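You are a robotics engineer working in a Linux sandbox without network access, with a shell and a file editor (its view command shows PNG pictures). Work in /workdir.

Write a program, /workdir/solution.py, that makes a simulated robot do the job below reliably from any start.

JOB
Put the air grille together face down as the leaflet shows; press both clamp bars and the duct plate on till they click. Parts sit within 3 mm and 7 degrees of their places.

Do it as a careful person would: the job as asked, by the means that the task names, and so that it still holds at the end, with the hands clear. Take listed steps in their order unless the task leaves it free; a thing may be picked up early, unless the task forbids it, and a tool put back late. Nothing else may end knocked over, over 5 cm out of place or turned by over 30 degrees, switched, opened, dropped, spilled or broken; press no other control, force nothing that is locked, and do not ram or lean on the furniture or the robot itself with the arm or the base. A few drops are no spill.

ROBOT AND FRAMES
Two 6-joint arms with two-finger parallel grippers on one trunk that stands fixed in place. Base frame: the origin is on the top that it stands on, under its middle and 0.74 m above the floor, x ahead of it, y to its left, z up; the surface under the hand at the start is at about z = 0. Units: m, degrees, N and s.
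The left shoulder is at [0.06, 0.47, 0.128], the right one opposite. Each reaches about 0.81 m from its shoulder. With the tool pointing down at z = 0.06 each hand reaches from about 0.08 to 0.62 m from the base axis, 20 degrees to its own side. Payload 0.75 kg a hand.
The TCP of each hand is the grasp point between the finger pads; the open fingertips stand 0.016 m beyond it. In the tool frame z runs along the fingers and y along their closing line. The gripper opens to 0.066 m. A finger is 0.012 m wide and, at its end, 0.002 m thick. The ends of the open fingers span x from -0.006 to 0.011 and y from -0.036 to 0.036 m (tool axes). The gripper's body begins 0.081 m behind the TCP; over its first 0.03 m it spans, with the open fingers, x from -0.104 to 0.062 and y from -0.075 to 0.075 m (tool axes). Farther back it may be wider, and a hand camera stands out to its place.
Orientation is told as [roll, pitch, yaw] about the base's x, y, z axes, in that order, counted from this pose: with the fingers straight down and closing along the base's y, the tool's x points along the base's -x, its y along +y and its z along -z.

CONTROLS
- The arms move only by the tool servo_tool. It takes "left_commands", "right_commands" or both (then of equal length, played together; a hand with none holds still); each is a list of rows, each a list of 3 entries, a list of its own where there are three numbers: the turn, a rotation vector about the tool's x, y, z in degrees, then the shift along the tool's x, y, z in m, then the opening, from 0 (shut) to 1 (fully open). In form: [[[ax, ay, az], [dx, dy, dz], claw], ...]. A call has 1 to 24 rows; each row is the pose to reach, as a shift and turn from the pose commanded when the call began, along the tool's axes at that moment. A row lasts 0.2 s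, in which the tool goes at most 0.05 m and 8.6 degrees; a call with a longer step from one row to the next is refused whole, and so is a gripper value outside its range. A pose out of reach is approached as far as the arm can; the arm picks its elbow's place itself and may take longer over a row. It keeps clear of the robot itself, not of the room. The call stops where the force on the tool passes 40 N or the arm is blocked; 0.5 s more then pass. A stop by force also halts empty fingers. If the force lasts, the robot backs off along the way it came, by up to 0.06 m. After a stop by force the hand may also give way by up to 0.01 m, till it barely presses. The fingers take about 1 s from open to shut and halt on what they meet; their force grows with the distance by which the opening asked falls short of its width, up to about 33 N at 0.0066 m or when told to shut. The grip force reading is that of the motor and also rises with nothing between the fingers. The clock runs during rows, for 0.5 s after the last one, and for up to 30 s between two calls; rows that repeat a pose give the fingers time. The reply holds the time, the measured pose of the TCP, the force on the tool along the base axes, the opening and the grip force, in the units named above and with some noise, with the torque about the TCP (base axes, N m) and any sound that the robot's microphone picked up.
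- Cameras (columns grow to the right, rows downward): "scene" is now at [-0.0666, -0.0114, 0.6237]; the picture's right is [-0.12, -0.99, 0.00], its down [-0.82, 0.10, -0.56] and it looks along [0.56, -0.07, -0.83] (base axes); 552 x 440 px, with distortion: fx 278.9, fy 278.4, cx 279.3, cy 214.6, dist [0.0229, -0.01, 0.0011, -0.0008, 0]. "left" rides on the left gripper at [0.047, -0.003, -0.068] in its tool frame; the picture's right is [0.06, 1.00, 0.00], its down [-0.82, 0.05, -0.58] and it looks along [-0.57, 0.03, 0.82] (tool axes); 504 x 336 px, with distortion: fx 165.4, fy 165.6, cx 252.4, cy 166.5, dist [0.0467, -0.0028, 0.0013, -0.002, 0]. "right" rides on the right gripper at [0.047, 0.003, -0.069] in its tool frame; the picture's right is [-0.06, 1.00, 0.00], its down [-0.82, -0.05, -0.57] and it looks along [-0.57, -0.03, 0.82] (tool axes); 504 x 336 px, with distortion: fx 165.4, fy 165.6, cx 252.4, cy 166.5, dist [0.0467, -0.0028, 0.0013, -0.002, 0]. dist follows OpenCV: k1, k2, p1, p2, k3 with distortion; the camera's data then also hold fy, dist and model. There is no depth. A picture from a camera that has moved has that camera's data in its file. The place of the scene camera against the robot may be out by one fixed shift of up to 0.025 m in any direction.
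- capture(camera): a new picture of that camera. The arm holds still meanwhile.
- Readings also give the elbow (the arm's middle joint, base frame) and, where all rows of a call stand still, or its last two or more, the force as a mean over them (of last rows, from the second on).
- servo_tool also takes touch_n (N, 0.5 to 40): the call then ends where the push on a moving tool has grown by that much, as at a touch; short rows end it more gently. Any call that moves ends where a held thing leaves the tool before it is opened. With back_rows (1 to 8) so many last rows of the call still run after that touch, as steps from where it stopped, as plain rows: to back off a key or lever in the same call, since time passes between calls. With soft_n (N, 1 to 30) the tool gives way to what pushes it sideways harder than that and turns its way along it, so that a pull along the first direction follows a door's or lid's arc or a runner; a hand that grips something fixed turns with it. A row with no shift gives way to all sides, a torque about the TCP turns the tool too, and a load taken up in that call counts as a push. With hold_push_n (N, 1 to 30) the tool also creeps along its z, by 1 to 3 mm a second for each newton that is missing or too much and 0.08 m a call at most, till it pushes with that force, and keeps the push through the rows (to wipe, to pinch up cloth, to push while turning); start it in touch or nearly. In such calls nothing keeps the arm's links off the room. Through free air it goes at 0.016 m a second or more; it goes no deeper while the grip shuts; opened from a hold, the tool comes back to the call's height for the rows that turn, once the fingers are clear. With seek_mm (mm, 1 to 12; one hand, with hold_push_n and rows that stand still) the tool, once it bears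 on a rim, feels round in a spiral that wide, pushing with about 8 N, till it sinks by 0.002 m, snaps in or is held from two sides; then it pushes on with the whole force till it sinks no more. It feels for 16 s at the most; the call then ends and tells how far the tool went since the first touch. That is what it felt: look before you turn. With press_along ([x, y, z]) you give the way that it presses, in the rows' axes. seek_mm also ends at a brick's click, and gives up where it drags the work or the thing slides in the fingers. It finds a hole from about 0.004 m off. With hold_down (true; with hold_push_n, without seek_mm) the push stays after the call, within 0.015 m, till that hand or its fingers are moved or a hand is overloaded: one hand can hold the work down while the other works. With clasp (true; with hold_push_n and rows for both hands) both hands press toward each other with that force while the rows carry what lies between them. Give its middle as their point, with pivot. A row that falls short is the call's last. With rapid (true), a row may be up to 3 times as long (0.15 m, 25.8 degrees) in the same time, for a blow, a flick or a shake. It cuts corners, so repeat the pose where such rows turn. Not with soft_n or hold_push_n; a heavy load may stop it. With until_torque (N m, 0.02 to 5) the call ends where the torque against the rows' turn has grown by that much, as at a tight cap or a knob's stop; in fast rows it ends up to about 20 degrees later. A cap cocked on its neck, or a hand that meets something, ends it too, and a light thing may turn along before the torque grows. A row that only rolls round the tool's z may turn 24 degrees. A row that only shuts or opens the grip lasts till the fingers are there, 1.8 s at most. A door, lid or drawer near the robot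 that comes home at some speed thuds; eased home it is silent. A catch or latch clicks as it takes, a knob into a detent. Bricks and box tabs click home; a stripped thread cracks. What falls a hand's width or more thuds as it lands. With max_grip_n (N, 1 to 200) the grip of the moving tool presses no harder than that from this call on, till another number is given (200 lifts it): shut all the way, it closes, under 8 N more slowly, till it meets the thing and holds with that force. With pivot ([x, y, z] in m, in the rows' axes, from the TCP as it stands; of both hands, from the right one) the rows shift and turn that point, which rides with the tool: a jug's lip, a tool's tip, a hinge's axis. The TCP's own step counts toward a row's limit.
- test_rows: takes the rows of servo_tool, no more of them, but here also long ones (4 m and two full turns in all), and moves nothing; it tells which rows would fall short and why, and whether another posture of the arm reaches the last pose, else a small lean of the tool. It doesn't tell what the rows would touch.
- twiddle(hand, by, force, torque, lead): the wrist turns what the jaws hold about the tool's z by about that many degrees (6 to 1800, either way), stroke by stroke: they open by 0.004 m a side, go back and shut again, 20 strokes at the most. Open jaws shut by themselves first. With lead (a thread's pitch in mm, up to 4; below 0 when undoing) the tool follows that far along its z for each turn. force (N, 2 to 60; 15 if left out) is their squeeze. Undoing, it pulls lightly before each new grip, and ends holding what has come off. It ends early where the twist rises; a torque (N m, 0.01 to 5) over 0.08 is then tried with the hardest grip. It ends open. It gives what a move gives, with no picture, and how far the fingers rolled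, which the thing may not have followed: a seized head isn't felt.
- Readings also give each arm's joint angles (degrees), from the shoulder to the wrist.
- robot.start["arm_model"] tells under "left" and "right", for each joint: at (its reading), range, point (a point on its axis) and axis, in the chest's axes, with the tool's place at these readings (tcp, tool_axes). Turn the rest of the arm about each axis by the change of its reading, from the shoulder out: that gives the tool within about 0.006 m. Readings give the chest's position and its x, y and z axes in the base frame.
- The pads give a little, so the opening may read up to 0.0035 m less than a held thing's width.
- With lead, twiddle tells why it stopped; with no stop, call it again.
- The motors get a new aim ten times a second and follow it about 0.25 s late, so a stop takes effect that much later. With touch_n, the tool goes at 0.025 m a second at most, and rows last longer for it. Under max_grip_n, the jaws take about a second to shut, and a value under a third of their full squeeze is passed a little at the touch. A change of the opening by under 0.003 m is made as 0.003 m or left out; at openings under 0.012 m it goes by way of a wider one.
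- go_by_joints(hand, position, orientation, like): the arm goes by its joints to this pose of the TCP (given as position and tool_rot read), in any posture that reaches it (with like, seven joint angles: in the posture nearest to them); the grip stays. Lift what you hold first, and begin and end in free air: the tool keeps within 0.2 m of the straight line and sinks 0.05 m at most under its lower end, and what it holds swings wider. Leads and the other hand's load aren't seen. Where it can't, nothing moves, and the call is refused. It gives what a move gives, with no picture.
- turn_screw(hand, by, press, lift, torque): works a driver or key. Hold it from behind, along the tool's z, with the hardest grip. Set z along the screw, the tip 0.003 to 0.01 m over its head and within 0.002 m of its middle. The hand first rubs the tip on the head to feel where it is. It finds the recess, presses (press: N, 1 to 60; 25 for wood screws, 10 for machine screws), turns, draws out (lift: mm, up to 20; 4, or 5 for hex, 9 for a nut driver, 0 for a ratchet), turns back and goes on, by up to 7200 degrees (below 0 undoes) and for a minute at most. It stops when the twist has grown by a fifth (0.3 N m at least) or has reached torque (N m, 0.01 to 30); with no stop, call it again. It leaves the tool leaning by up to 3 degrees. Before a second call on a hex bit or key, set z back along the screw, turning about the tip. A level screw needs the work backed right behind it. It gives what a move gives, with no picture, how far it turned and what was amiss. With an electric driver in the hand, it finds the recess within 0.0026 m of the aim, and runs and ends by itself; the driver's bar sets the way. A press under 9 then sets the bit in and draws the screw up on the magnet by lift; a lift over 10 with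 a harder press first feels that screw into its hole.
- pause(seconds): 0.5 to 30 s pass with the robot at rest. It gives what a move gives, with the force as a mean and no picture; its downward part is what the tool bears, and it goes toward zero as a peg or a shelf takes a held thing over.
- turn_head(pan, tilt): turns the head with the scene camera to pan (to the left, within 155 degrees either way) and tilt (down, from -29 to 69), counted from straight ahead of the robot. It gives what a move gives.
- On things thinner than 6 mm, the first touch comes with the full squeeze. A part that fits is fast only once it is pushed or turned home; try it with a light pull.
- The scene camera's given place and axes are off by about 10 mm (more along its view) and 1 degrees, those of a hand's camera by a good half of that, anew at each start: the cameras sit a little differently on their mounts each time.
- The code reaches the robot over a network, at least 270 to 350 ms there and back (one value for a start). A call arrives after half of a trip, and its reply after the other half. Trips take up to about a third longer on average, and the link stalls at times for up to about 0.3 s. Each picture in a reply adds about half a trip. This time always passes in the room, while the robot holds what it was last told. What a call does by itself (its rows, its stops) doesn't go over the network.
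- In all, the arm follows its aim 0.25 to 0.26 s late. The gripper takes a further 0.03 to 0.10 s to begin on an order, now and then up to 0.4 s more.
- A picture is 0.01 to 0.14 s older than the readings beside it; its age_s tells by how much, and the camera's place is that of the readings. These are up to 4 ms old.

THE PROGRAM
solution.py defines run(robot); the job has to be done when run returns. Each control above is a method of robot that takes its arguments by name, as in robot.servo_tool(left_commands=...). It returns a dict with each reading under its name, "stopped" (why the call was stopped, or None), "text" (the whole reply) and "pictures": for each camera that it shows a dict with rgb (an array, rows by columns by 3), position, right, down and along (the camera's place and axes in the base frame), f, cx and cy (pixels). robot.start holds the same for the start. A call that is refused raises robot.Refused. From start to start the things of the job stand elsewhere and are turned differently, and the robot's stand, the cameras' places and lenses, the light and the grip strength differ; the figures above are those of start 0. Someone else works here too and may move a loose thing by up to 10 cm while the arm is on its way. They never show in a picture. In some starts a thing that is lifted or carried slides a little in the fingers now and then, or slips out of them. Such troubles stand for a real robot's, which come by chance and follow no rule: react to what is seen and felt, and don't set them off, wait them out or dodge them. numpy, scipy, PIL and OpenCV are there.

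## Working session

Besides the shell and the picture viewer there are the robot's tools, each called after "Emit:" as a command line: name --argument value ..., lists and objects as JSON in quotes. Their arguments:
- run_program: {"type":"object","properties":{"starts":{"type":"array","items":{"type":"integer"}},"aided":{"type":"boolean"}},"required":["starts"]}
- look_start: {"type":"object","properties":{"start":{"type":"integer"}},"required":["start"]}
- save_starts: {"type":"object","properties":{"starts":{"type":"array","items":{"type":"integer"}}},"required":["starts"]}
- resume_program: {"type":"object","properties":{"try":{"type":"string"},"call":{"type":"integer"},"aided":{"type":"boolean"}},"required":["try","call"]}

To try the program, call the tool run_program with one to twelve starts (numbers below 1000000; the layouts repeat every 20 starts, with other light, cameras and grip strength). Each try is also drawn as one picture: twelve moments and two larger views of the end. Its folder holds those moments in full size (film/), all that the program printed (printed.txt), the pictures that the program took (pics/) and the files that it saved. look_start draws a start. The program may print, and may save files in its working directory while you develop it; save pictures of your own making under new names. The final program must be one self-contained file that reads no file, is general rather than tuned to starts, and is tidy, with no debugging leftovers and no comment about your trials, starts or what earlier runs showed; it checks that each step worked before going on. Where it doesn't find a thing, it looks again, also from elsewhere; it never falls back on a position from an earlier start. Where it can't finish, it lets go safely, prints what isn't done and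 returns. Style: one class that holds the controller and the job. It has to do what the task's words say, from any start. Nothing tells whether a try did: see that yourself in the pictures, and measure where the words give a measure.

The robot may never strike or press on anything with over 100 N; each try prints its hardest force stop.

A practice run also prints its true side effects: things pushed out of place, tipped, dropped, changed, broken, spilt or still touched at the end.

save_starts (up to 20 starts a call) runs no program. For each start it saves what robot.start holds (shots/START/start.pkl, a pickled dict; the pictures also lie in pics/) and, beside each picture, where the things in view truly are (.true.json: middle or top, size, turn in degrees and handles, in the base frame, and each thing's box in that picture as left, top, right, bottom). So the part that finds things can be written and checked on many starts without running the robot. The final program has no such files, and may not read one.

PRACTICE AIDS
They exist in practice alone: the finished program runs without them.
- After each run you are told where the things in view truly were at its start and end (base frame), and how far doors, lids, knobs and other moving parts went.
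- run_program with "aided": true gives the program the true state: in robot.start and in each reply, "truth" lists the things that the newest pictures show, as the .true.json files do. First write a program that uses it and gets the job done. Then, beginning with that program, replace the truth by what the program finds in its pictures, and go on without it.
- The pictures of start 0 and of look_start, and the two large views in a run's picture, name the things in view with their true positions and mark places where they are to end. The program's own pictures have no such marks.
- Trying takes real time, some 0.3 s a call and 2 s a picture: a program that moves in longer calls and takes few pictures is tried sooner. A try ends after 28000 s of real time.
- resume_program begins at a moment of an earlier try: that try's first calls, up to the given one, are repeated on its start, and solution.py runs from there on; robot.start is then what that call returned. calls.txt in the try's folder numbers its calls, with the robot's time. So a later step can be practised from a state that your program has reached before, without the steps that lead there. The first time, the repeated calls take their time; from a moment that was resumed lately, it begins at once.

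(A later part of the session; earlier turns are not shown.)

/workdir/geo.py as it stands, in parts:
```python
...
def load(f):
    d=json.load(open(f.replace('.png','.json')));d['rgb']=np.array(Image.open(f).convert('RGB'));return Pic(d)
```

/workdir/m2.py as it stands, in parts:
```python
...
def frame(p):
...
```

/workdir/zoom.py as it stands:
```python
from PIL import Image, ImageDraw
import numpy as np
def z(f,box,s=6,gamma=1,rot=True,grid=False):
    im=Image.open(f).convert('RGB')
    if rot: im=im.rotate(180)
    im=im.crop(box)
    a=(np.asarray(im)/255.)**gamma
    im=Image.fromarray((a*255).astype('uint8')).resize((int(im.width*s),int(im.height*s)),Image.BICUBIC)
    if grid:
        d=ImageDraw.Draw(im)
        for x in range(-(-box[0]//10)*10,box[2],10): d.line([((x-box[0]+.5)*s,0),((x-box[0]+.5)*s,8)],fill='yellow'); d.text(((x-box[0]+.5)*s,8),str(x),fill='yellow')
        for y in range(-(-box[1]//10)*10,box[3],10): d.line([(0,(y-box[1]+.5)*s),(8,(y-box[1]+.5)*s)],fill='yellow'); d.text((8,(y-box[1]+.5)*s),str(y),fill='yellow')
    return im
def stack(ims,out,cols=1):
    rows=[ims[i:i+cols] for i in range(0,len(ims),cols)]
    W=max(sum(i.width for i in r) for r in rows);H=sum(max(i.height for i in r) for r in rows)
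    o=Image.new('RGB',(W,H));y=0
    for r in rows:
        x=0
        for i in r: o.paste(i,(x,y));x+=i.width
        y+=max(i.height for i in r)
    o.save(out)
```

```bash
cd /workdir && mkdir -p src && cat > src/a_geom.py <<'E'
"""Puts the air grille together: slats, clamp bars, filter cassette, duct plate, draught shutter.

Every part is a small solid model whose edges are fitted to the camera pictures. A part in the
hand is steered into place by measuring it and its seat in one and the same picture.
Lengths are in millimetres and angles in degrees, except in the calls to the robot.
"""
from types import SimpleNamespace as Record

import cv2
import numpy as np
from numpy.linalg import inv, norm
from scipy.spatial import ConvexHull
from scipy.spatial.transform import Rotation


# ---------------------------------------------------------------- poses (4 x 4 matrices)

def pose(position=(0, 0, 0), turn=(0, 0, 0)):
    """A pose from a position and a rotation vector."""
    T = np.eye(4)
    T[:3, :3] = cv2.Rodrigues(np.radians(np.array(turn, float)))[0]
    T[:3, 3] = position
    return T


def flat(x=0, y=0, z=0, yaw=0):
    return pose((x, y, z), (0, 0, yaw))


def unpose(T):
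    """Position and rotation vector as six numbers."""
    return np.r_[T[:3, 3], Rotation.from_matrix(T[:3, :3]).as_rotvec(degrees=True)]


def apply(T, points):
    return np.asarray(points, float) @ T[:3, :3].T + T[:3, 3]


def yaw_of(T):
    return np.degrees(np.arctan2(T[1, 0], T[0, 0]))


def tilt_of(T):
    return np.degrees(np.arccos(np.clip(T[2, 2], -1, 1)))


def wrap(angle, period=360):
    return (angle + period / 2) % period - period / 2

E
cat > src/b_shape.py <<'E'

# ---------------------------------------------------------------- solid models

PAINT = dict(table=(170, 150, 125), board=(185, 145, 95), white=(220, 212, 198), black=(55, 53, 50),
             orange=(200, 100, 62), teal=(72, 125, 115), mesh=(68, 65, 61), steel=(150, 150, 150),
             flap=(90, 90, 90), block=(130, 90, 55))


def box(paint, xs, ys, zs):
    return [(np.array([(x, y, z) for x in xs for y in ys for z in zs], float), paint)]


def prism(paint, section, axis, ends):
    return [(np.array([np.insert(p, axis, e) for p in np.array(section, float) for e in ends]), paint)]


def disc(paint, radius, zs, sides=24):
    angles = np.arange(sides) * 2 * np.pi / sides
    return prism(paint, radius * np.c_[np.cos(angles), np.sin(angles)], 2, zs)


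def ring(paint, radii, zs, sides=24):
    angles = np.array([0, 0, 1, 1]) * 2 * np.pi / sides
    section = np.tile(radii, 2)[:, None] * np.c_[np.cos(angles), np.sin(angles)]
    return around(prism(paint, section, 2, zs), sides)


def moved(solids, T):
    return [(apply(T, corners), paint) for corners, paint in solids]


def around(solids, copies):
    return [s for k in range(copies) for s in moved(solids, flat(yaw=360 * k / copies))]


def model(solids, spacing=2.5):
    """Convex solids as face planes for ray casting, with points spread along their edges."""
    faces, points, spans = [], [], []
    for corners, _ in solids:
        planes = ConvexHull(corners).equations
        planes = planes[np.unique(planes.round(5) + 0.0, axis=0, return_index=True)[1]]
        faces.append(planes)
        on = (abs(corners @ planes[:, :3].T + planes[:, 3]) < 1e-4).astype(int)
        for i, j in np.argwhere(np.triu(on @ on.T == 2, 1)):
            count = max(1, int(norm(corners[j] - corners[i]) / spacing))
            span = (corners[j] - corners[i]) / count
            points += [corners[i] + (k + 0.5) * span for k in range(count)]
            spans += [span] * count
    most = max(map(len, faces))
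    middles = np.array([corners.mean(0) for corners, _ in solids])
    return Record(solids=solids, planes=np.array([np.resize(f, (most, 4)) for f in faces]),
                  points=np.array(points), spans=np.array(spans), middles=middles,
                  radii=np.array([norm(c - m, axis=1).max() for (c, _), m in zip(solids, middles)]),
                  colours=np.array([PAINT[paint] for _, paint in solids], float))


def cast(bodies, rays):
    """Depth, colour and normal where unit rays from the camera first meet (model, pose) bodies."""
    depth = np.full(len(rays), np.inf)
    colour, normal = np.zeros((2, len(rays), 3))
    for shape, T in bodies:
        origin, local = inv(T)[:3, 3], rays @ T[:3, :3]
        towards = shape.middles - origin
        ray, solid = np.nonzero((towards ** 2).sum(1) - (local @ towards.T) ** 2 < shape.radii ** 2)
        planes = shape.planes[solid]
        slope = np.einsum('ijk,ik->ij', planes[..., :3], local[ray]) + 1e-12
        reach = -(shape.planes[..., :3] @ origin + shape.planes[..., 3])[solid] / slope
        entries = np.where(slope < 0, reach, -np.inf)
        entry = entries.max(1)
        hit = np.flatnonzero((entry > 0) & (entry < np.where(slope > 0, reach, np.inf).min(1))
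                             & (entry < depth[ray]))
        hit = hit[np.argsort(-entry[hit])]
        depth[ray[hit]] = entry[hit]
        colour[ray[hit]] = shape.colours[solid[hit]]
        normal[ray[hit]] = planes[hit, entries[hit].argmax(1), :3] @ T[:3, :3].T
    return depth, colour, normal

E
cat > src/d_vision.py <<'E'

# ---------------------------------------------------------------- fitting models to pictures

CHANNELS = np.array([[0.3, 0.5, 0.2], [2.5, -2.5, 0], [0, 2.5, -2.5]])    # light, red-green, green-blue


def project(view, points):
    """Pixels of points given in the camera's frame."""
    x, y = np.moveaxis(points[..., :2] / np.maximum(points[..., 2:], 1), -1, 0)
    k1, k2, p1, p2 = view.dist[:4]
    r = np.minimum(x * x + y * y, 6)
    gain = 1 + k1 * r + k2 * r * r
    return np.stack([x * gain + 2 * p1 * x * y + p2 * (r + 2 * x * x),
                     y * gain + 2 * p2 * x * y + p1 * (r + 2 * y * y)], -1) * view.focal + view.centre


def rays_of(view, pixels):
    rays = np.c_[(pixels - view.centre) / view.focal, np.ones(len(pixels))]
    for _ in range(8):
        rays[:, :2] += 0.8 * (pixels - project(view, 10 * rays)) / view.focal
    return rays / norm(rays, axis=1, keepdims=True)


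def make_view(picture):
    """A picture with its lens and, as `camera`, its pose as the robot reports it."""
    camera = np.eye(4)
    axes = np.transpose([picture['right'], picture['down'], picture['along']])
    camera[:3, :3] = Rotation.from_matrix(axes).as_matrix()
    camera[:3, 3] = 1000 * np.array(picture['position'])
    rgb = cv2.GaussianBlur(np.asarray(picture['rgb'], np.float32), (0, 0), 0.6)
    return Record(rgb=rgb, camera=camera, dist=picture['dist'], size=np.array(rgb.shape[1::-1]),
                  focal=np.array([picture['f'], picture['fy']]),
                  centre=np.array([picture['cx'], picture['cy']]),
                  hidden=np.zeros(rgb.shape[:2], bool), maps={})


def features(rgb):
    """Brightness and two colour differences, in a form that does not change with the exposure."""
    return np.log(rgb + 20) @ CHANNELS.T.astype(np.float32)


def outline(view, shape, T, others=(), ground='table', clip=True):
    """The edges of a model at pose T (camera frame) that should show, and the step across each."""
    points = apply(T, shape.points)
    pixels = project(view, points)
    seen = points[:, 2] > 10
    if clip:
        seen &= ((pixels > 3) & (pixels < view.size - 4)).all(1)
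        seen[seen] = ~view.hidden[tuple(pixels[seen].round().astype(int).T[::-1])]
    index = np.flatnonzero(seen)
    bodies = [(shape, T), *others]
    distance = norm(points[index], axis=1)
    index = index[cast(bodies, points[index] / distance[:, None])[0] > distance - 0.3]
    along = project(view, apply(T, shape.points[index] + shape.spans[index] / 10)) - pixels[index]
    length = norm(along, axis=1) + 1e-9
    across = along[:, ::-1] * (-1, 1) / length[:, None]
    sides = []
    for side in (-0.6, 0.6):
        depth, colour, normal = cast(bodies, rays_of(view, pixels[index] + side * across))
        shade = 0.55 + 0.45 * np.maximum(normal @ T[:3, 2], 0) ** 2
        sides.append(features(np.where(np.isinf(depth)[:, None], PAINT[ground], colour * shade[:, None])))
    step = sides[1] - sides[0]
    contrast = norm(step, axis=1)
    keep = contrast > 0.25
    return Record(index=index[keep], points=shape.points[index[keep]], spans=shape.spans[index[keep]],
                  pixels=pixels[index[keep]], across=across[keep], step=step[keep] / contrast[keep, None],
                  weight=np.minimum(10 * length[keep], 4) * np.minimum(contrast[keep], 0.7))


def crossings(view, edges, reach):
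    """Offsets and strengths of the picture's steps of the expected kind across each edge point."""
    offsets = np.arange(-reach - 1.5, reach + 1.6, 0.5)
    grid = edges.pixels[:, None] + offsets[:, None] * edges.across[:, None]
    along = edges.across[:, None, ::-1] * (-1, 1)
    rgb = sum(cv2.remap(view.rgb, (grid + k * along).astype(np.float32), None, cv2.INTER_CUBIC,
                        borderMode=cv2.BORDER_REPLICATE) for k in (-1, 0, 1)) / 3 + 20
    rgb = np.maximum(rgb, 10)
    light = rgb @ CHANNELS[0]
    profile = (rgb / light[..., None]) @ CHANNELS.T
    profile[..., 0] = light / light.mean(1, keepdims=True)
    change = profile[:, 2:] - profile[:, :-2]
    slope = np.einsum('ijk,ik->ij', change, edges.step)
    before, here, after = slope[:, :-2], slope[:, 1:-1], slope[:, 2:]
    peak = (here > before) & (here >= after) & (here > 0)
    fine = 0.25 * (before - after) / np.minimum(before - 2 * here + after, -1e-9)
    return offsets[2:-2] + fine * peak, peak * here ** 2 / (here ** 2 + 0.05 ** 2)


def refine(view, shape, T, slack, others=(), ground='table', prior=None, reaches=(6, 3, 2)):
    """Fits a model's pose (camera frame) to the picture.

    `slack` is how far it may be from `prior` along and about each of the model's own axes.
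    Gives the pose, the share of the expected edges that were found, and how much of them is in view.
    """
    prior = T if prior is None else prior
    stiffness = np.diag(1 / np.square(np.asarray(slack, float)))
    nudges = [pose(d[:3], d[3:]) for d in np.eye(6) * 0.01]
    for reach in reaches:
        edges = outline(view, shape, T, others, ground)
        if len(edges.points) < 8:
            return Record(pose=T, score=0.0, seen=0.0, spread=np.asarray(slack, float))
        offsets, strength = crossings(view, edges, reach)

        def shift(at):
            return ((project(view, apply(at, edges.points)) - edges.pixels) * edges.across).sum(1)

        for blur in np.geomspace(reach / 2, max(reach / 6, 0.45), 6):
            now = shift(T)
            gaps = offsets - now[:, None]
            votes = strength * np.exp(-0.5 * (gaps / blur) ** 2)
            weights = edges.weight / (votes.sum(1) + 0.15) / (8 * blur ** 2)
            rates = np.transpose([(shift(T @ nudge) - now) / 0.01 for nudge in nudges])
            certainty = rates.T @ (rates * (weights * votes.sum(1))[:, None]) + stiffness
            pull = rates.T @ (weights * (votes * gaps).sum(1)) - stiffness @ unpose(inv(prior) @ T)
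            change = np.linalg.solve(certainty, pull)
            T = T @ pose(change[:3], change[3:])
    found = (strength * np.exp(-0.5 * ((offsets - shift(T)[:, None]) / 0.7) ** 2)).max(1)
    return Record(pose=T, score=np.average(found, weights=edges.weight), seen=edges.weight.sum(),
                  spread=np.sqrt(np.diag(inv(certainty))), edges=edges, found=found)


def step_maps(view, tolerance):
    """For each channel and 16 directions: how clear a rising step lies within `tolerance` pixels."""
    if tolerance not in view.maps:
        image = cv2.GaussianBlur(features(view.rgb), (0, 0), 0.6)
        dx, dy = (cv2.Sobel(image, cv2.CV_32F, *order, scale=1 / 8) for order in ((1, 0), (0, 1)))
        size = np.hypot(dx, dy)
        clear = size ** 2 / (size ** 2 + 0.05 ** 2) * ~view.hidden[..., None]
        kernel = cv2.getStructuringElement(cv2.MORPH_ELLIPSE, (2 * tolerance + 1,) * 2)
        maps = []
        for angle in np.arange(16, dtype=np.float32) * np.float32(np.pi / 8):
            match = np.maximum((dx * np.cos(angle) + dy * np.sin(angle)) / (size + 1e-6), 0) ** 8
            maps.append(cv2.GaussianBlur(cv2.dilate(clear * match, kernel), (0, 0), 1))
        view.maps[tolerance] = np.array(maps)
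    return view.maps[tolerance]


def sweep(view, shape, T, shifts, tolerance, others=(), ground='table'):
    """How well the model matches at pose T (camera frame) moved by each of the shifts."""
    edges = outline(view, shape, T, others, ground, clip=False)
    if len(edges.points) < 8:
        return np.zeros(len(shifts))
    total = np.cumsum(edges.weight)
    pick = np.searchsorted(total, (np.arange(160) + 0.5) / 160 * total[-1])
    channel = abs(edges.step[pick]).argmax(1)
    rising = edges.across[pick] * np.sign(edges.step[pick, channel])[:, None]
    direction = np.round(np.arctan2(rising[:, 1], rising[:, 0]) * 8 / np.pi).astype(int) % 16
    pixels = project(view, (apply(T, edges.points[pick]) + shifts[:, None]).astype(np.float32))
    inside = ((pixels > 0) & (pixels < view.size - 1)).all(2)
    u, v = np.moveaxis(np.clip(pixels + 0.5, 0, view.size - 1).astype(int), -1, 0)
    inside &= ~view.hidden[v, u]
    match = step_maps(view, tolerance)[direction, v, u, channel]
    return (match * inside).sum(1) / (inside.sum(1) + 25)

E
cat > dev.py <<'E'
import glob,json,pickle,time,sys
exec(''.join(open(f).read() for f in sorted(glob.glob('/workdir/src/[a-e]_*.py'))))
from PIL import Image,ImageDraw
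from zoom import stack
np.set_printoptions(precision=2,suppress=True,linewidth=200)
def loadv(f):
    d=json.load(open(f.replace('.png','.json')));d['rgb']=np.array(Image.open(f).convert('RGB'));v=make_view(d);v.raw=d['rgb'];v.name=f;return v
def darkmask(v):
    g=cv2.GaussianBlur(v.raw.astype('f4').max(2),(0,0),1);m=(g<42).astype('u1');m[:135]=0
    m=cv2.morphologyEx(m,cv2.MORPH_OPEN,np.ones((7,7),'u1'))
    n,l=cv2.connectedComponents(m);keep=set(l[-5:,:].ravel())|set(l[200:,:3].ravel())|set(l[200:,-3:].ravel());keep.discard(0)
    v.hidden=cv2.dilate(np.isin(l,list(keep)).astype('u1'),np.ones((9,9),'u1'))>0
    return v
def show(v,fits,s=2,gamma=.7,crop=None,text=None,mask=False):
    raw=v.raw.astype('f4')
    if mask: raw=raw+v.hidden[...,None]*np.array([0,0,70])
    im=cv2.resize(((raw.clip(0,255)/255.)**gamma*255).astype('u1'),None,fx=s,fy=s,interpolation=cv2.INTER_CUBIC);al=[]
    for f in fits:
        if isinstance(f,np.ndarray): uv,fd=f,np.zeros(len(f))
        elif not hasattr(f,'edges'): continue
        else: uv=project(v,apply(f.pose,f.edges.points));fd=f.found
        al.append(uv)
        for u,q in zip(uv,fd): cv2.circle(im,(int((u[0]+.5)*s),int((u[1]+.5)*s)),1 if s>2 else 0,(0,255,0) if q>.5 else (255,0,0),-1)
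    if crop is True and al:
        a=np.concatenate(al);lo=np.maximum(a.min(0)-12,0)*s;hi=(a.max(0)+12)*s;im=im[int(lo[1]):int(hi[1]),int(lo[0]):int(hi[0])]
    elif crop not in(None,True): im=im[int(crop[1]*s):int(crop[3]*s),int(crop[0]*s):int(crop[2]*s)]
    im=Image.fromarray(im[::-1,::-1] if v.raw.shape[0]<400 else im)
    if text: ImageDraw.Draw(im).text((2,2),text,fill=(255,255,0))
    return im
def calib(build,par,views,free,iters=(3,2,2,1.5),ground='table'):
    """views: [view,T(cam frame)]"""
    from scipy.optimize import least_squares
    for R in iters:
        sol=build(par);sh=model(sol,1.5);obs=[]
        V0=np.concatenate([c for c,_ in sol]);dV=[(np.concatenate([c for c,_ in build({**par,k:par[k]+.01})])-V0)/.01 for k in free]
        # sample -> (i,j,t)
        ij=[];o=0
        for corners,_ in sol:
            planes = ConvexHull(corners).equations
            planes = planes[np.unique(planes.round(5) + 0.0, axis=0, return_index=True)[1]]
            on = (abs(corners @ planes[:, :3].T + planes[:, 3]) < 1e-4).astype(int)
            for i,j in np.argwhere(np.triu(on@on.T==2,1)):
                c=max(1,int(norm(corners[j]-corners[i])/1.5));ij+=[(i+o,j+o,(k+.5)/c) for k in range(c)]
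            o+=len(corners)
        ij=np.array(ij);I,J,t=ij[:,0].astype(int),ij[:,1].astype(int),ij[:,2:]
        dP=np.array([d[I]*(1-t)+d[J]*t for d in dV])
        for v,T in views:
            e=outline(v,sh,T,ground=ground);off,st=crossings(v,e,R);w=st*np.exp(-(off/R)**2);k=w.argmax(1);r=np.arange(len(k));ok=st[r,k]>.4
            obs.append((e.index[ok],e.across[ok],(e.pixels+e.across*off[r,k][:,None])[ok]))
        nf=len(free)
        def res(x):
            P=sh.points+np.tensordot(x[:nf],dP,1);out=[x*.1]
            for i,((v,T),(idx,n,u)) in enumerate(zip(views,obs)):
                d=x[nf+6*i:][:6];out.append(((project(v,apply(T@pose(d[:3],d[3:]),P[idx]))-u)*n).sum(1))
            return np.concatenate(out)
        r=least_squares(res,np.zeros(nf+6*len(views)),loss='cauchy',f_scale=R/5,max_nfev=15)
        par={**par,**{k:par[k]+r.x[i] for i,k in enumerate(free)}}
        for i,vw in enumerate(views): d=r.x[nf+6*i:][:6];vw[1]=vw[1]@pose(d[:3],d[3:])
        print(R,len(r.fun),np.median(abs(r.fun)).round(3),{k:round(float(par[k]),2) for k in free})
    return par
def coarse(v,sh,W,rad=25,yaws=(-6,-3,0,3,6),ground='table',slack=(30,30,10,5,5,10),tol=3):
    g=np.arange(-rad,rad+1,2.5);S=np.array([(x,y,0) for x in g for y in g]);Ci=inv(v.camera);c=[]
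    for a in yaws:
        T=Ci@W@flat(yaw=a);sc=sweep(v,sh,T,S@Ci[:3,:3].T,tol,ground=ground);k=sc.argmax();c.append((sc[k],Ci@pose(S[k])@W@flat(yaw=a)))
    c.sort(key=lambda q:-q[0])
    return max((refine(v,sh,T,slack,ground=ground,reaches=(8,6,3,2)) for _,T in c[:3]),key=lambda f:f.score)
E
cat > m5.py <<'E'
from dev import *
def cassette(p):
    a=79;t=p['t']
    return around(box('teal',(-a,a-p['rim']),(a-p['rim'],a),(0,t)),4)+box('mesh',(-a+p['rim'],a-p['rim']),(-a+p['rim'],a-p['rim']),(1,p['m']))+around(box('teal',(p['k']-1,a-p['rim']),(-p['w'],p['w']),(1,p['ct'])),4)+disc('teal',p['k'],(1,p['h']))
def plate(p):
    a=88.5
    return box('steel',(-a,a),(-a,a),(0,p['t']))+ring('steel',(p['ri'],p['ro']),(p['t'],p['h']))
def shutter(p):
    return ring('white',(p['ri'],36),(0,p['h']))+disc('flap',p['ri'],(1,p['f']))+box('white',(-p['ri'],p['ri']),(-p['bw'],p['bw']),(2,p['bh']))+box('white',(-p['tl'],p['tl']),(-p['tw'],p['tw']),(p['bh'],p['th']))
P='runs/005_start0/pics/'
if __name__=='__main__':
  ims=[]
  for build,par,W,fs in[(cassette,dict(t=8,rim=7,m=5,k=11,w=2.5,ct=8,h=24),flat(237,-291,9,123),['048_right','050_right']),
     (plate,dict(t=9,ri=37,ro=40,h=46),flat(485,-225,9,-90),['053_right','055_right','057_right','060_right']),
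     (shutter,dict(ri=31,h=22,f=10,bw=2,bh=20,tl=18,tw=2.5,th=38),flat(537,302,9,-70),['015_left','017_left','019_left','022_left'])]:
    sh=model(build(par))
    for f in fs:
        v=darkmask(loadv(P+f+'.png'));t=time.time();r=coarse(v,sh,W,ground='board');print(f,r.score,r.seen,unpose(inv(W)@v.camera@r.pose),time.time()-t)
        ims.append(show(v,[r],s=2,crop=True))
  stack(ims,'v/a.png',3)
E
python3 m5.py
```

```text
048_right 0.7768346029133384 1069.353663902158 [-9.3  -0.39 -9.    3.27  0.47 -0.95] 0.42450428009033203
050_right 0.8027997272504174 1080.1739008613972 [-14.36  -6.27  -8.4    2.74   1.01  -1.66] 0.3829686641693115
053_right 0.7045100652753661 548.114925224575 [ 9.24  1.81 -3.47 -2.29 -0.71 -0.64] 0.3450789451599121
055_right 0.6505023600119448 585.5661304827275 [ 8.68  2.77 -3.58 -2.34 -0.82 -0.61] 0.3448667526245117
057_right 0.5384617944422271 626.2778523455263 [14.27  7.06 -4.08 -2.55 -1.35 -1.7 ] 0.3494853973388672
060_right 0.5766878340446919 693.6317437439362 [-5.21  0.87 -2.64 -1.63  0.2   0.3 ] 0.3606271743774414
015_left 0.5653499859736616 436.9502254233214 [ 0.93  5.57  3.41  3.6   3.18 -4.54] 0.3512141704559326
017_left 0.6993601221894997 575.6053561566866 [-3.22  6.24 -0.78  1.72  2.9  -1.6 ] 0.3404707908630371
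019_left 0.48869911901185703 584.0955454520823 [ 6.05 -0.02  1.98  3.04  2.19 -8.16] 0.3580648899078369
022_left 0.5328384758063167 619.8241594978097 [-2.27 -3.7  -6.33  1.07  2.66 -3.34] 0.3644382953643799
```

View /workdir/v/a.png

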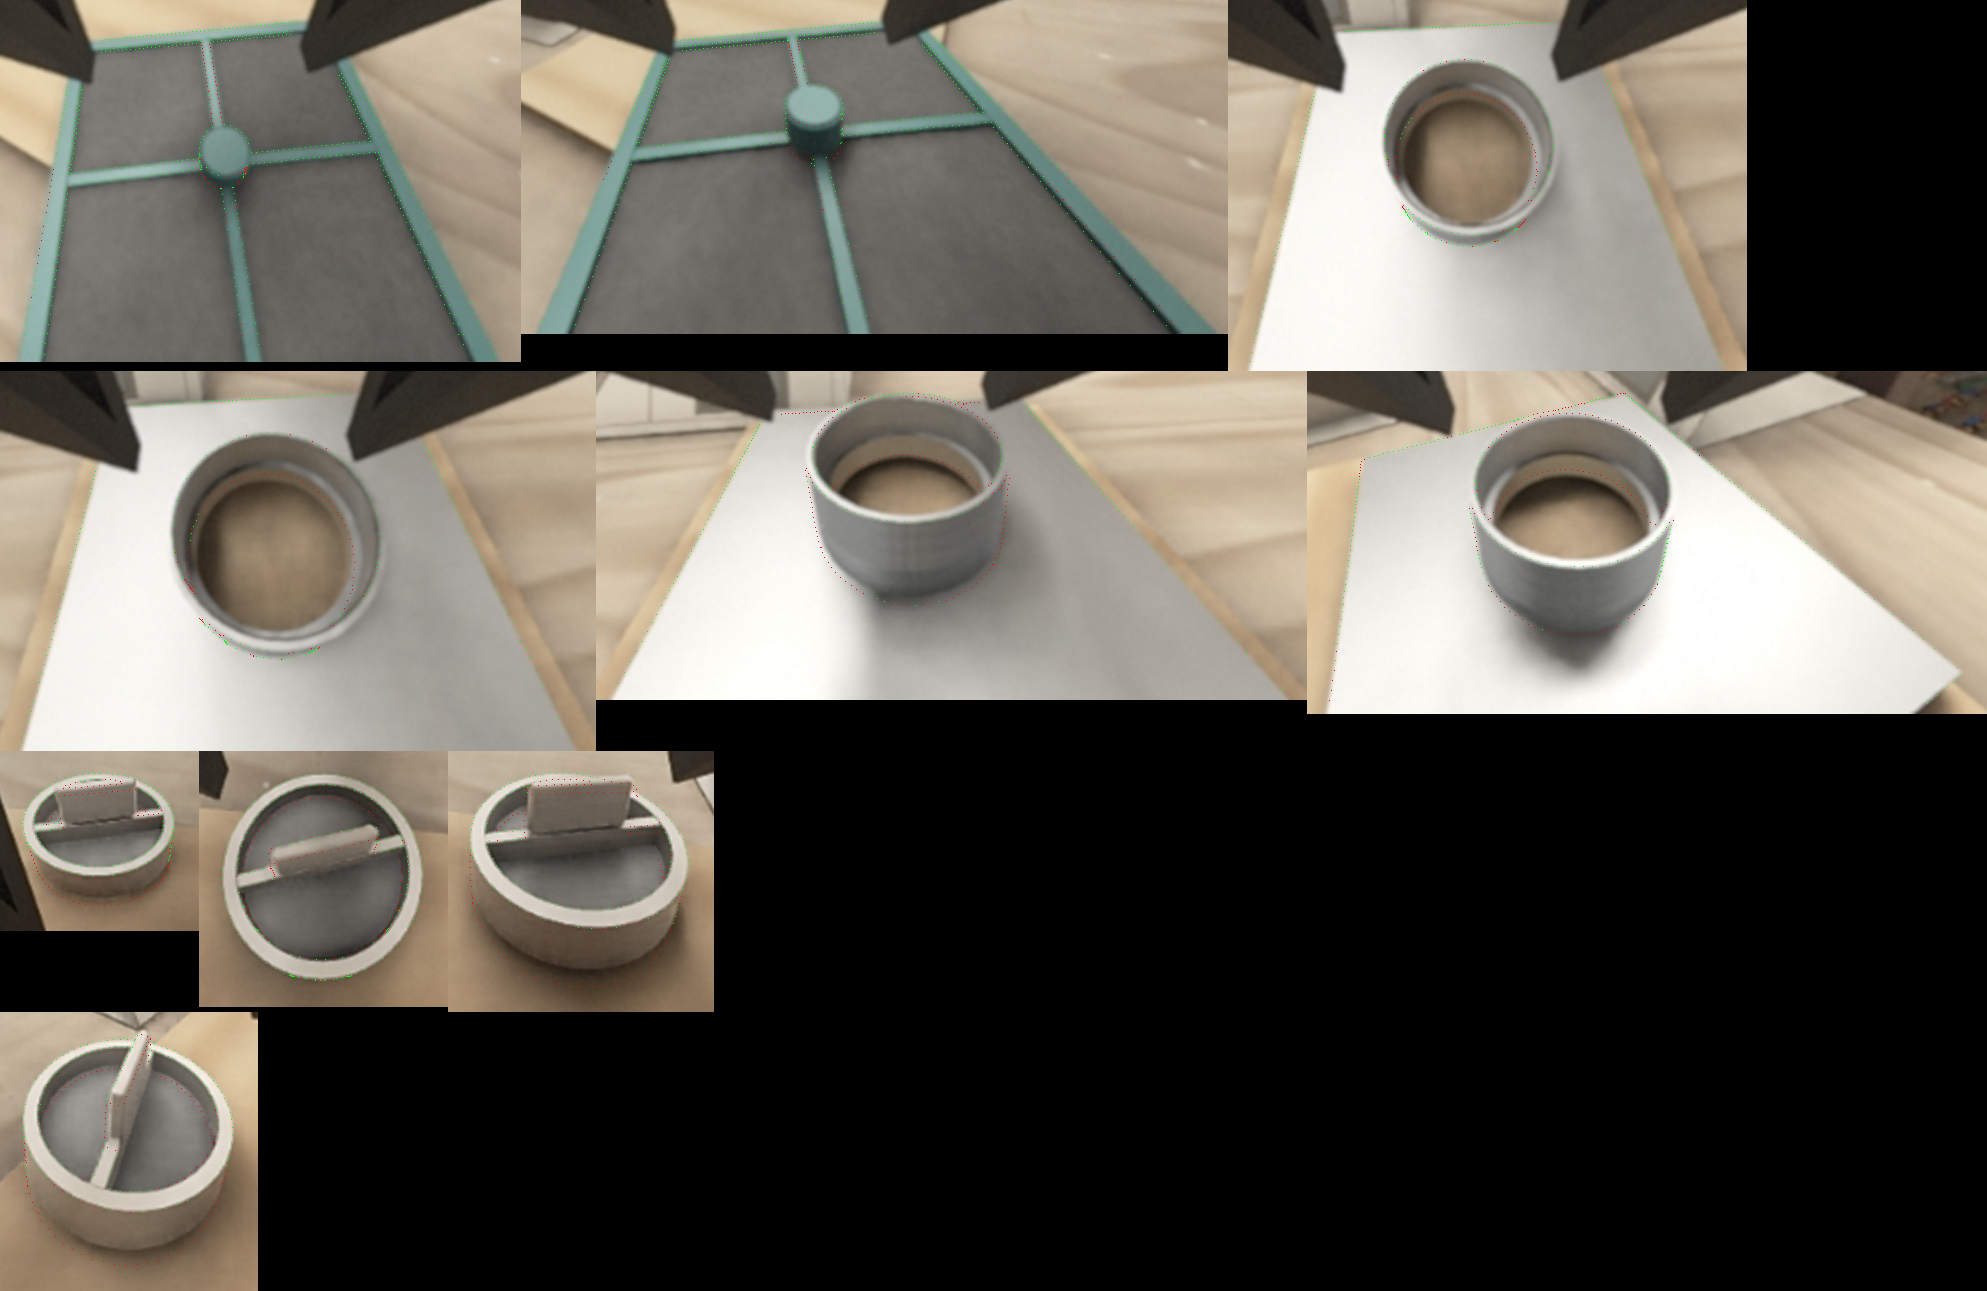

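```bash
cd /workdir && python3 -c "
from zoom import *
p='runs/005_start0/pics/';q='runs/007_start0/pics/'
stack([z(p+'057_right.png',(205,175,330,295),5),z(p+'060_right.png',(200,175,325,305),5),z(p+'055_right.png',(205,170,335,295),5),z(p+'019_left.png',(200,185,330,300),5),z(p+'022_left.png',(185,195,315,320),5),z(p+'017_left.png',(185,170,305,290),5)],'v/a.png',3)
stack([z(q+f,(0,0,504,336),1.85,.8) for f in ['040_right.png','044_right.png','046_right.png','028_left.png','031_left.png','036_right.png']],'v/b.png',2)
"
```

```text
(no output)
```

View /workdir/v/a.png

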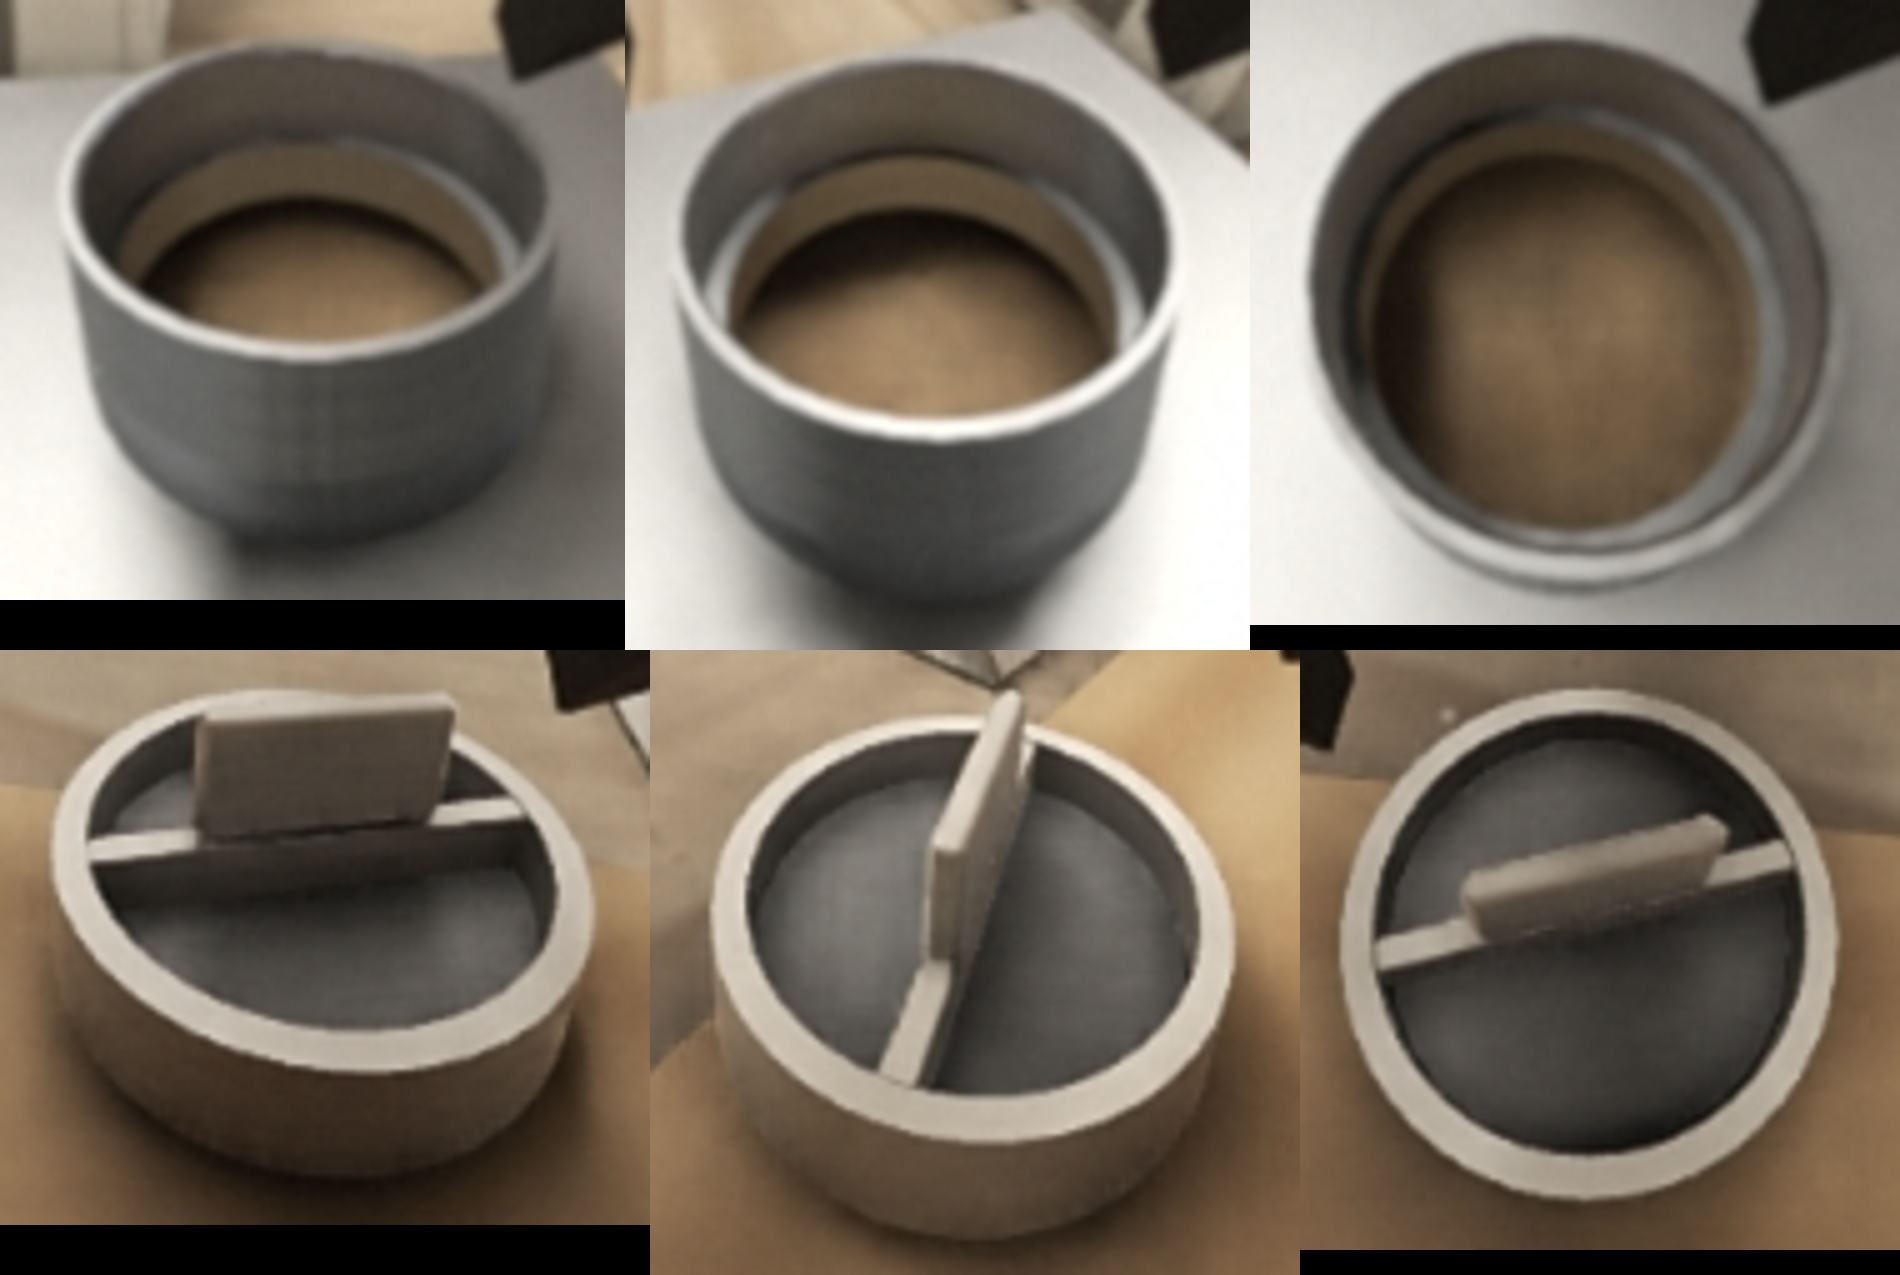

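View /workdir/v/b.png

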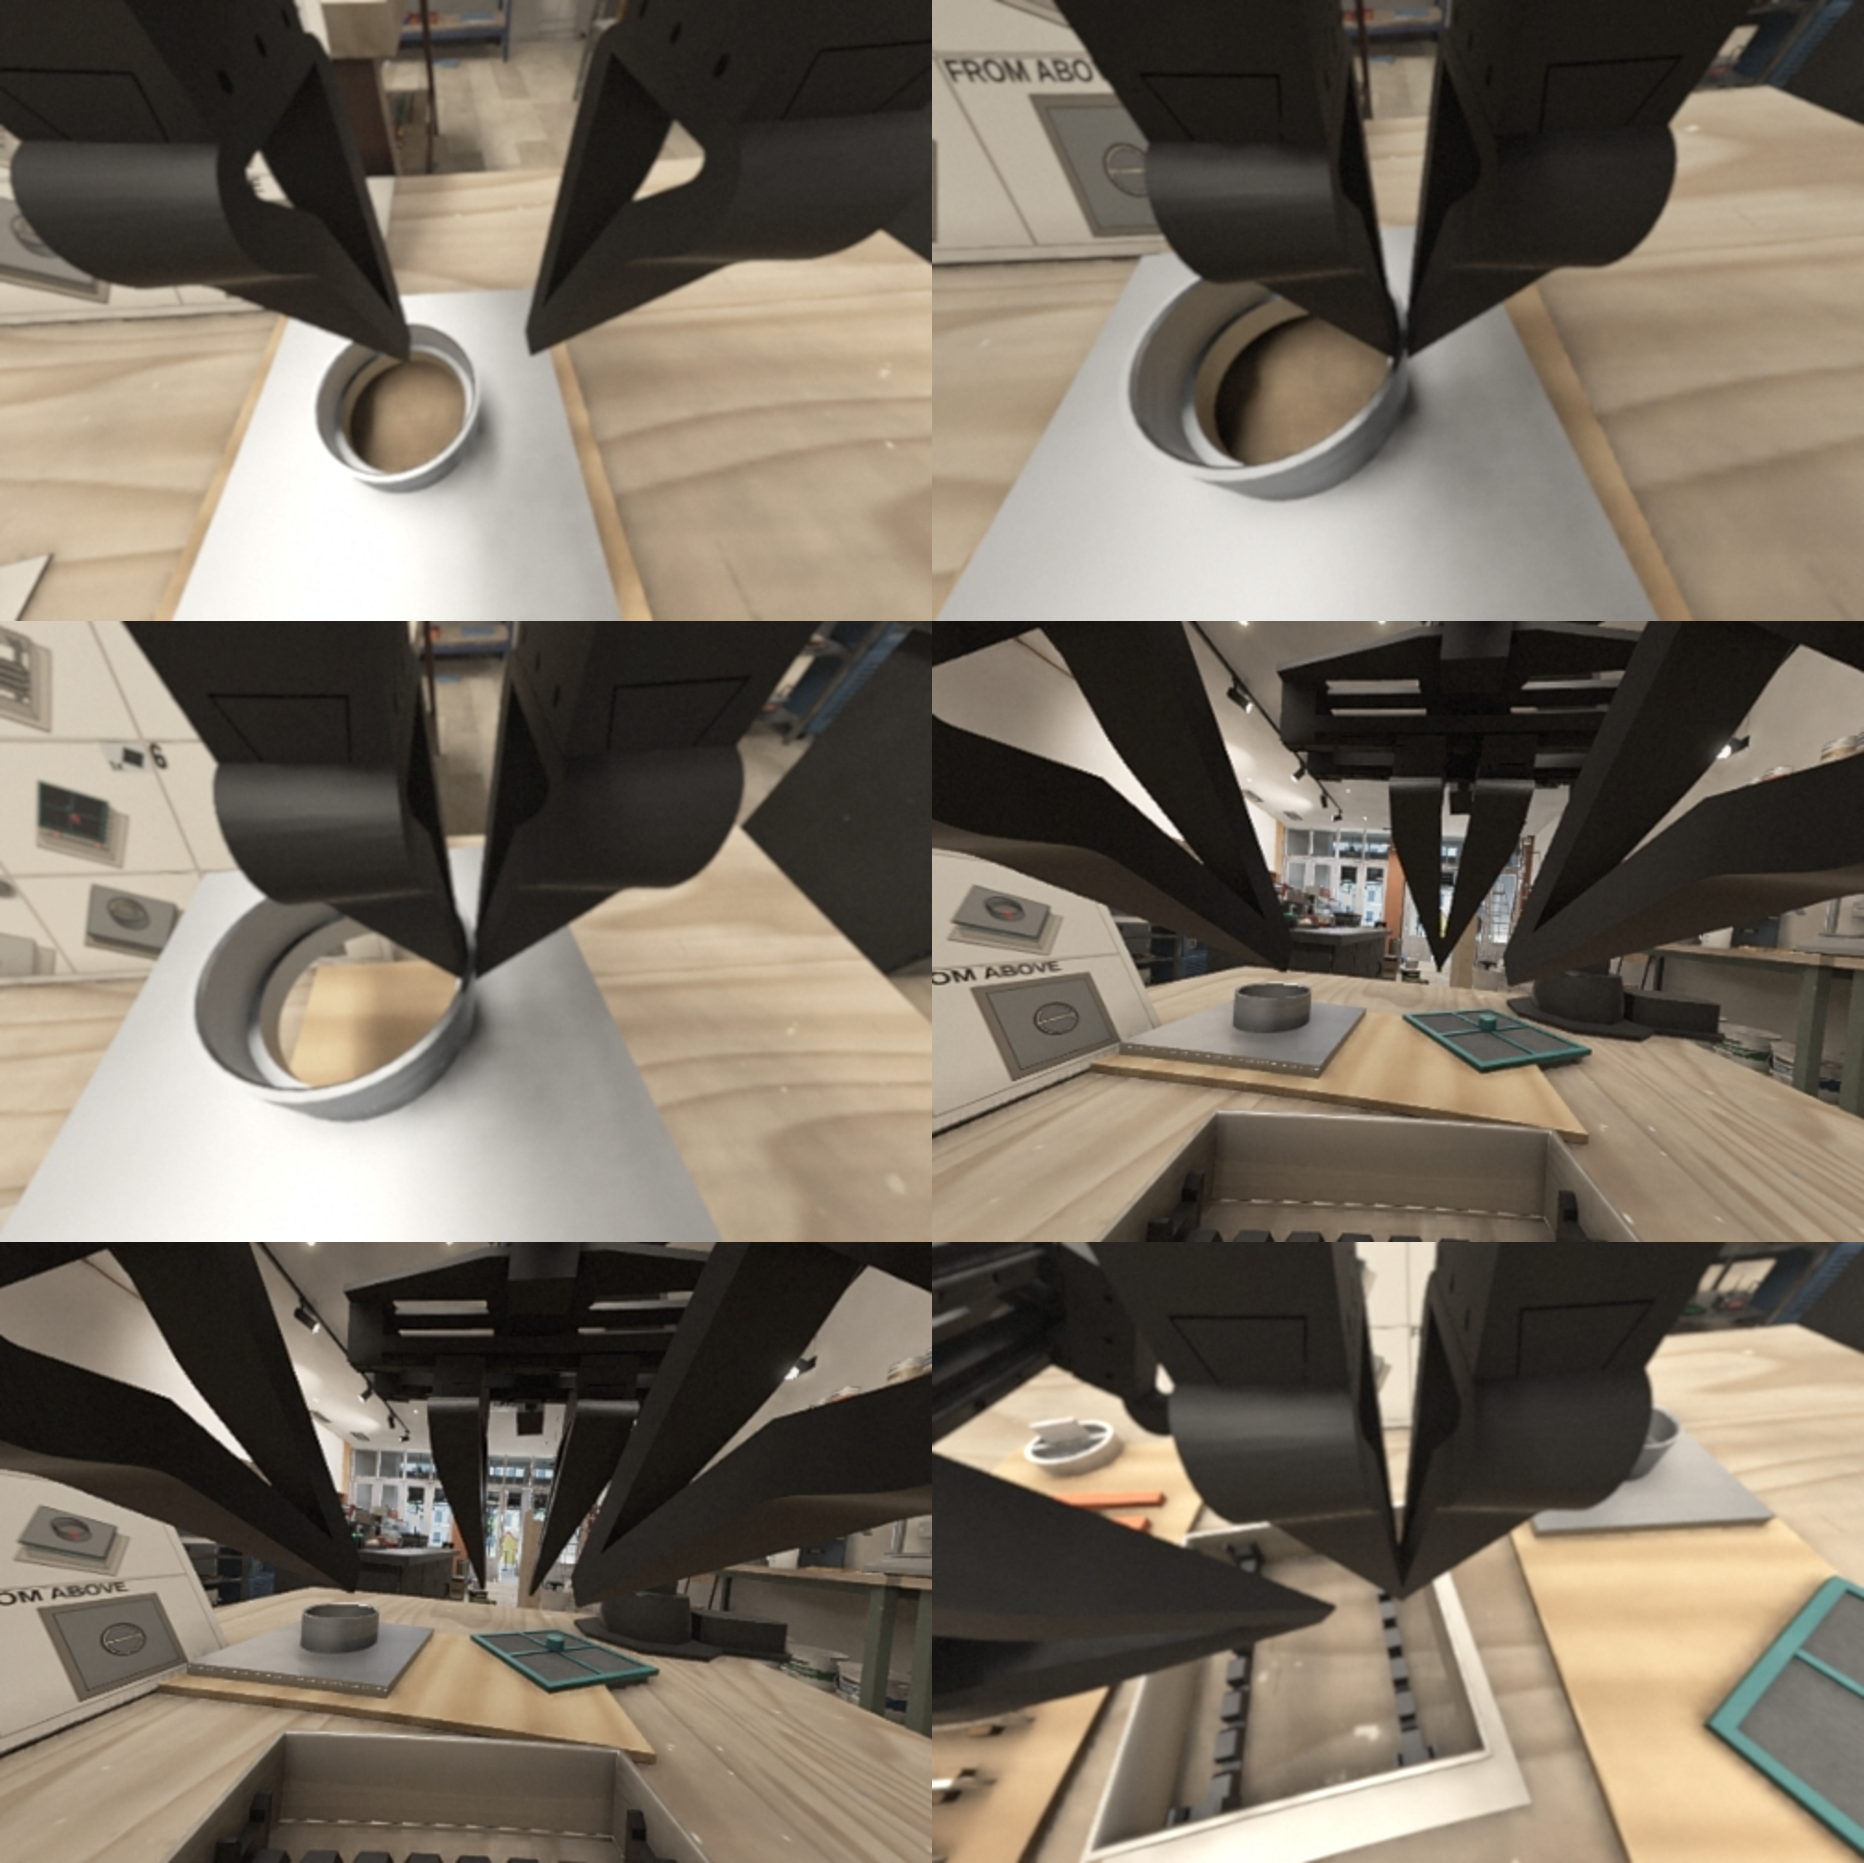

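```bash
cd /workdir && cat > m6.py <<'E'
from m5 import *
def plate(p):
    a=88.5
    return box('steel',(-a,a),(-a,a),(0,p['t']))+ring('steel',(p['ri'],p['ro']),(p['t'],p['h']))+ring('steel',(p['rl'],p['ri']),(p['t'],p['l']))
Q='runs/007_start0/pics/'
ims=[]
for build,par,W,fs,free in[(cassette,dict(t=8,rim=8,m=5,k=10,w=2.5,ct=7,h=24),flat(237,-291,9,123),[P+'048_right',P+'050_right'],'rim m k w ct h'),
     (plate,dict(t=10,ri=37,ro=40,h=46,rl=32,l=24),flat(485,-225,9,-90),[P+'053_right',P+'055_right',P+'057_right',P+'060_right',Q+'040_right',Q+'044_right'],'t ri ro rl l'),
     (shutter,dict(ri=31,h=22,f=10,bw=2,bh=20,tl=18,tw=2.5,th=38),flat(537,302,9,-70),[P+'015_left',P+'017_left',P+'019_left',P+'022_left'],'ri h f bw bh tl tw')]:
    sh=model(build(par));views=[]
    for f in fs:
        v=darkmask(loadv(f+'.png'));r=coarse(v,sh,W,ground='board');views.append([v,r.pose])
    par=calib(build,par,views,free.split(),ground='board',iters=(3,3,2,2,1.5));sh=model(build(par))
    for v,T in views:
        r=refine(v,sh,T,(9,)*6,ground='board',reaches=(2,));print(r.score,unpose(inv(W)@v.camera@r.pose));ims.append(show(v,[r],s=3,crop=True).crop((0,0,640,480)) if build is shutter else show(v,[r],s=3,crop=(150,30,363,190)))
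stack(ims,'v/a.png',3)
E
python3 m6.py
```

```text
3 2062 0.186 {'rim': 7.54, 'm': 5.68, 'k': 10.9, 'w': 2.94, 'ct': 8.27, 'h': 25.35}
3 2051 0.18 {'rim': 7.53, 'm': 5.69, 'k': 10.98, 'w': 2.93, 'ct': 8.29, 'h': 25.29}
2 2039 0.177 {'rim': 7.51, 'm': 5.67, 'k': 10.98, 'w': 2.91, 'ct': 8.31, 'h': 25.61}
2 2050 0.178 {'rim': 7.52, 'm': 5.67, 'k': 11.01, 'w': 2.91, 'ct': 8.33, 'h': 25.64}
1.5 2033 0.17 {'rim': 7.51, 'm': 5.66, 'k': 11.03, 'w': 2.89, 'ct': 8.32, 'h': 25.75}
0.8654791143988226 [-9.18 -0.11 -8.49  3.21  0.55 -0.99]
0.881773162971516 [-14.13  -5.86  -8.21   2.7    1.22  -1.78]
3 4263 0.257 {'t': 11.22, 'ri': 37.48, 'ro': 39.82, 'rl': 33.0, 'l': 23.71}
3 4216 0.243 {'t': 11.49, 'ri': 37.61, 'ro': 39.87, 'rl': 33.24, 'l': 23.59}
2 3932 0.212 {'t': 11.59, 'ri': 37.67, 'ro': 39.88, 'rl': 33.27, 'l': 23.61}
2 3879 0.21 {'t': 11.62, 'ri': 37.69, 'ro': 39.9, 'rl': 33.28, 'l': 23.58}
1.5 3821 0.205 {'t': 11.6, 'ri': 37.68, 'ro': 39.87, 'rl': 33.26, 'l': 23.64}
0.6556344436577808 [ 9.24  1.88 -6.07 -2.42 -0.73 -0.62]
0.5969376652068487 [ 8.66  2.88 -6.09 -2.48 -0.82 -0.59]
0.5779938819252307 [14.54  9.5  -6.48 -2.1  -1.3  -1.76]
0.6698697100258486 [-5.43  0.87 -4.76 -2.07 -0.29  0.11]
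0.6815544258723546 [ 8.8   1.73 -7.36 -2.44 -0.79 -0.74]
0.4305701059291028 [ 3.79 -0.02 -8.87 -2.63  1.36  4.87]
3 1842 0.182 {'ri': 31.56, 'h': 19.39, 'f': 12.88, 'bw': 2.17, 'bh': 18.48, 'tl': 17.07, 'tw': 1.93}
3 1933 0.166 {'ri': 31.55, 'h': 19.07, 'f': 18.62, 'bw': 2.17, 'bh': 18.54, 'tl': 17.02, 'tw': 1.94}
2 1927 0.147 {'ri': 31.54, 'h': 19.09, 'f': 18.97, 'bw': 3.07, 'bh': 20.51, 'tl': 17.51, 'tw': 2.0}
2 2141 0.135 {'ri': 31.52, 'h': 19.08, 'f': 18.98, 'bw': 2.28, 'bh': 18.67, 'tl': 17.02, 'tw': 1.95}
1.5 1899 0.126 {'ri': 31.52, 'h': 19.13, 'f': 19.04, 'bw': 2.28, 'bh': 18.82, 'tl': 17.53, 'tw': 1.97}
0.7866300877971855 [ 1.16  6.11  5.75  3.58  2.95 -1.99]
0.9044651673401204 [-3.11  6.57  1.08  2.66  3.3  -1.47]
0.7764567839449966 [ 6.19  0.05  4.75  2.84  2.15 -3.94]
0.7619437339577013 [-2.09 -3.76 -3.65  1.17  3.14 -3.49]
```

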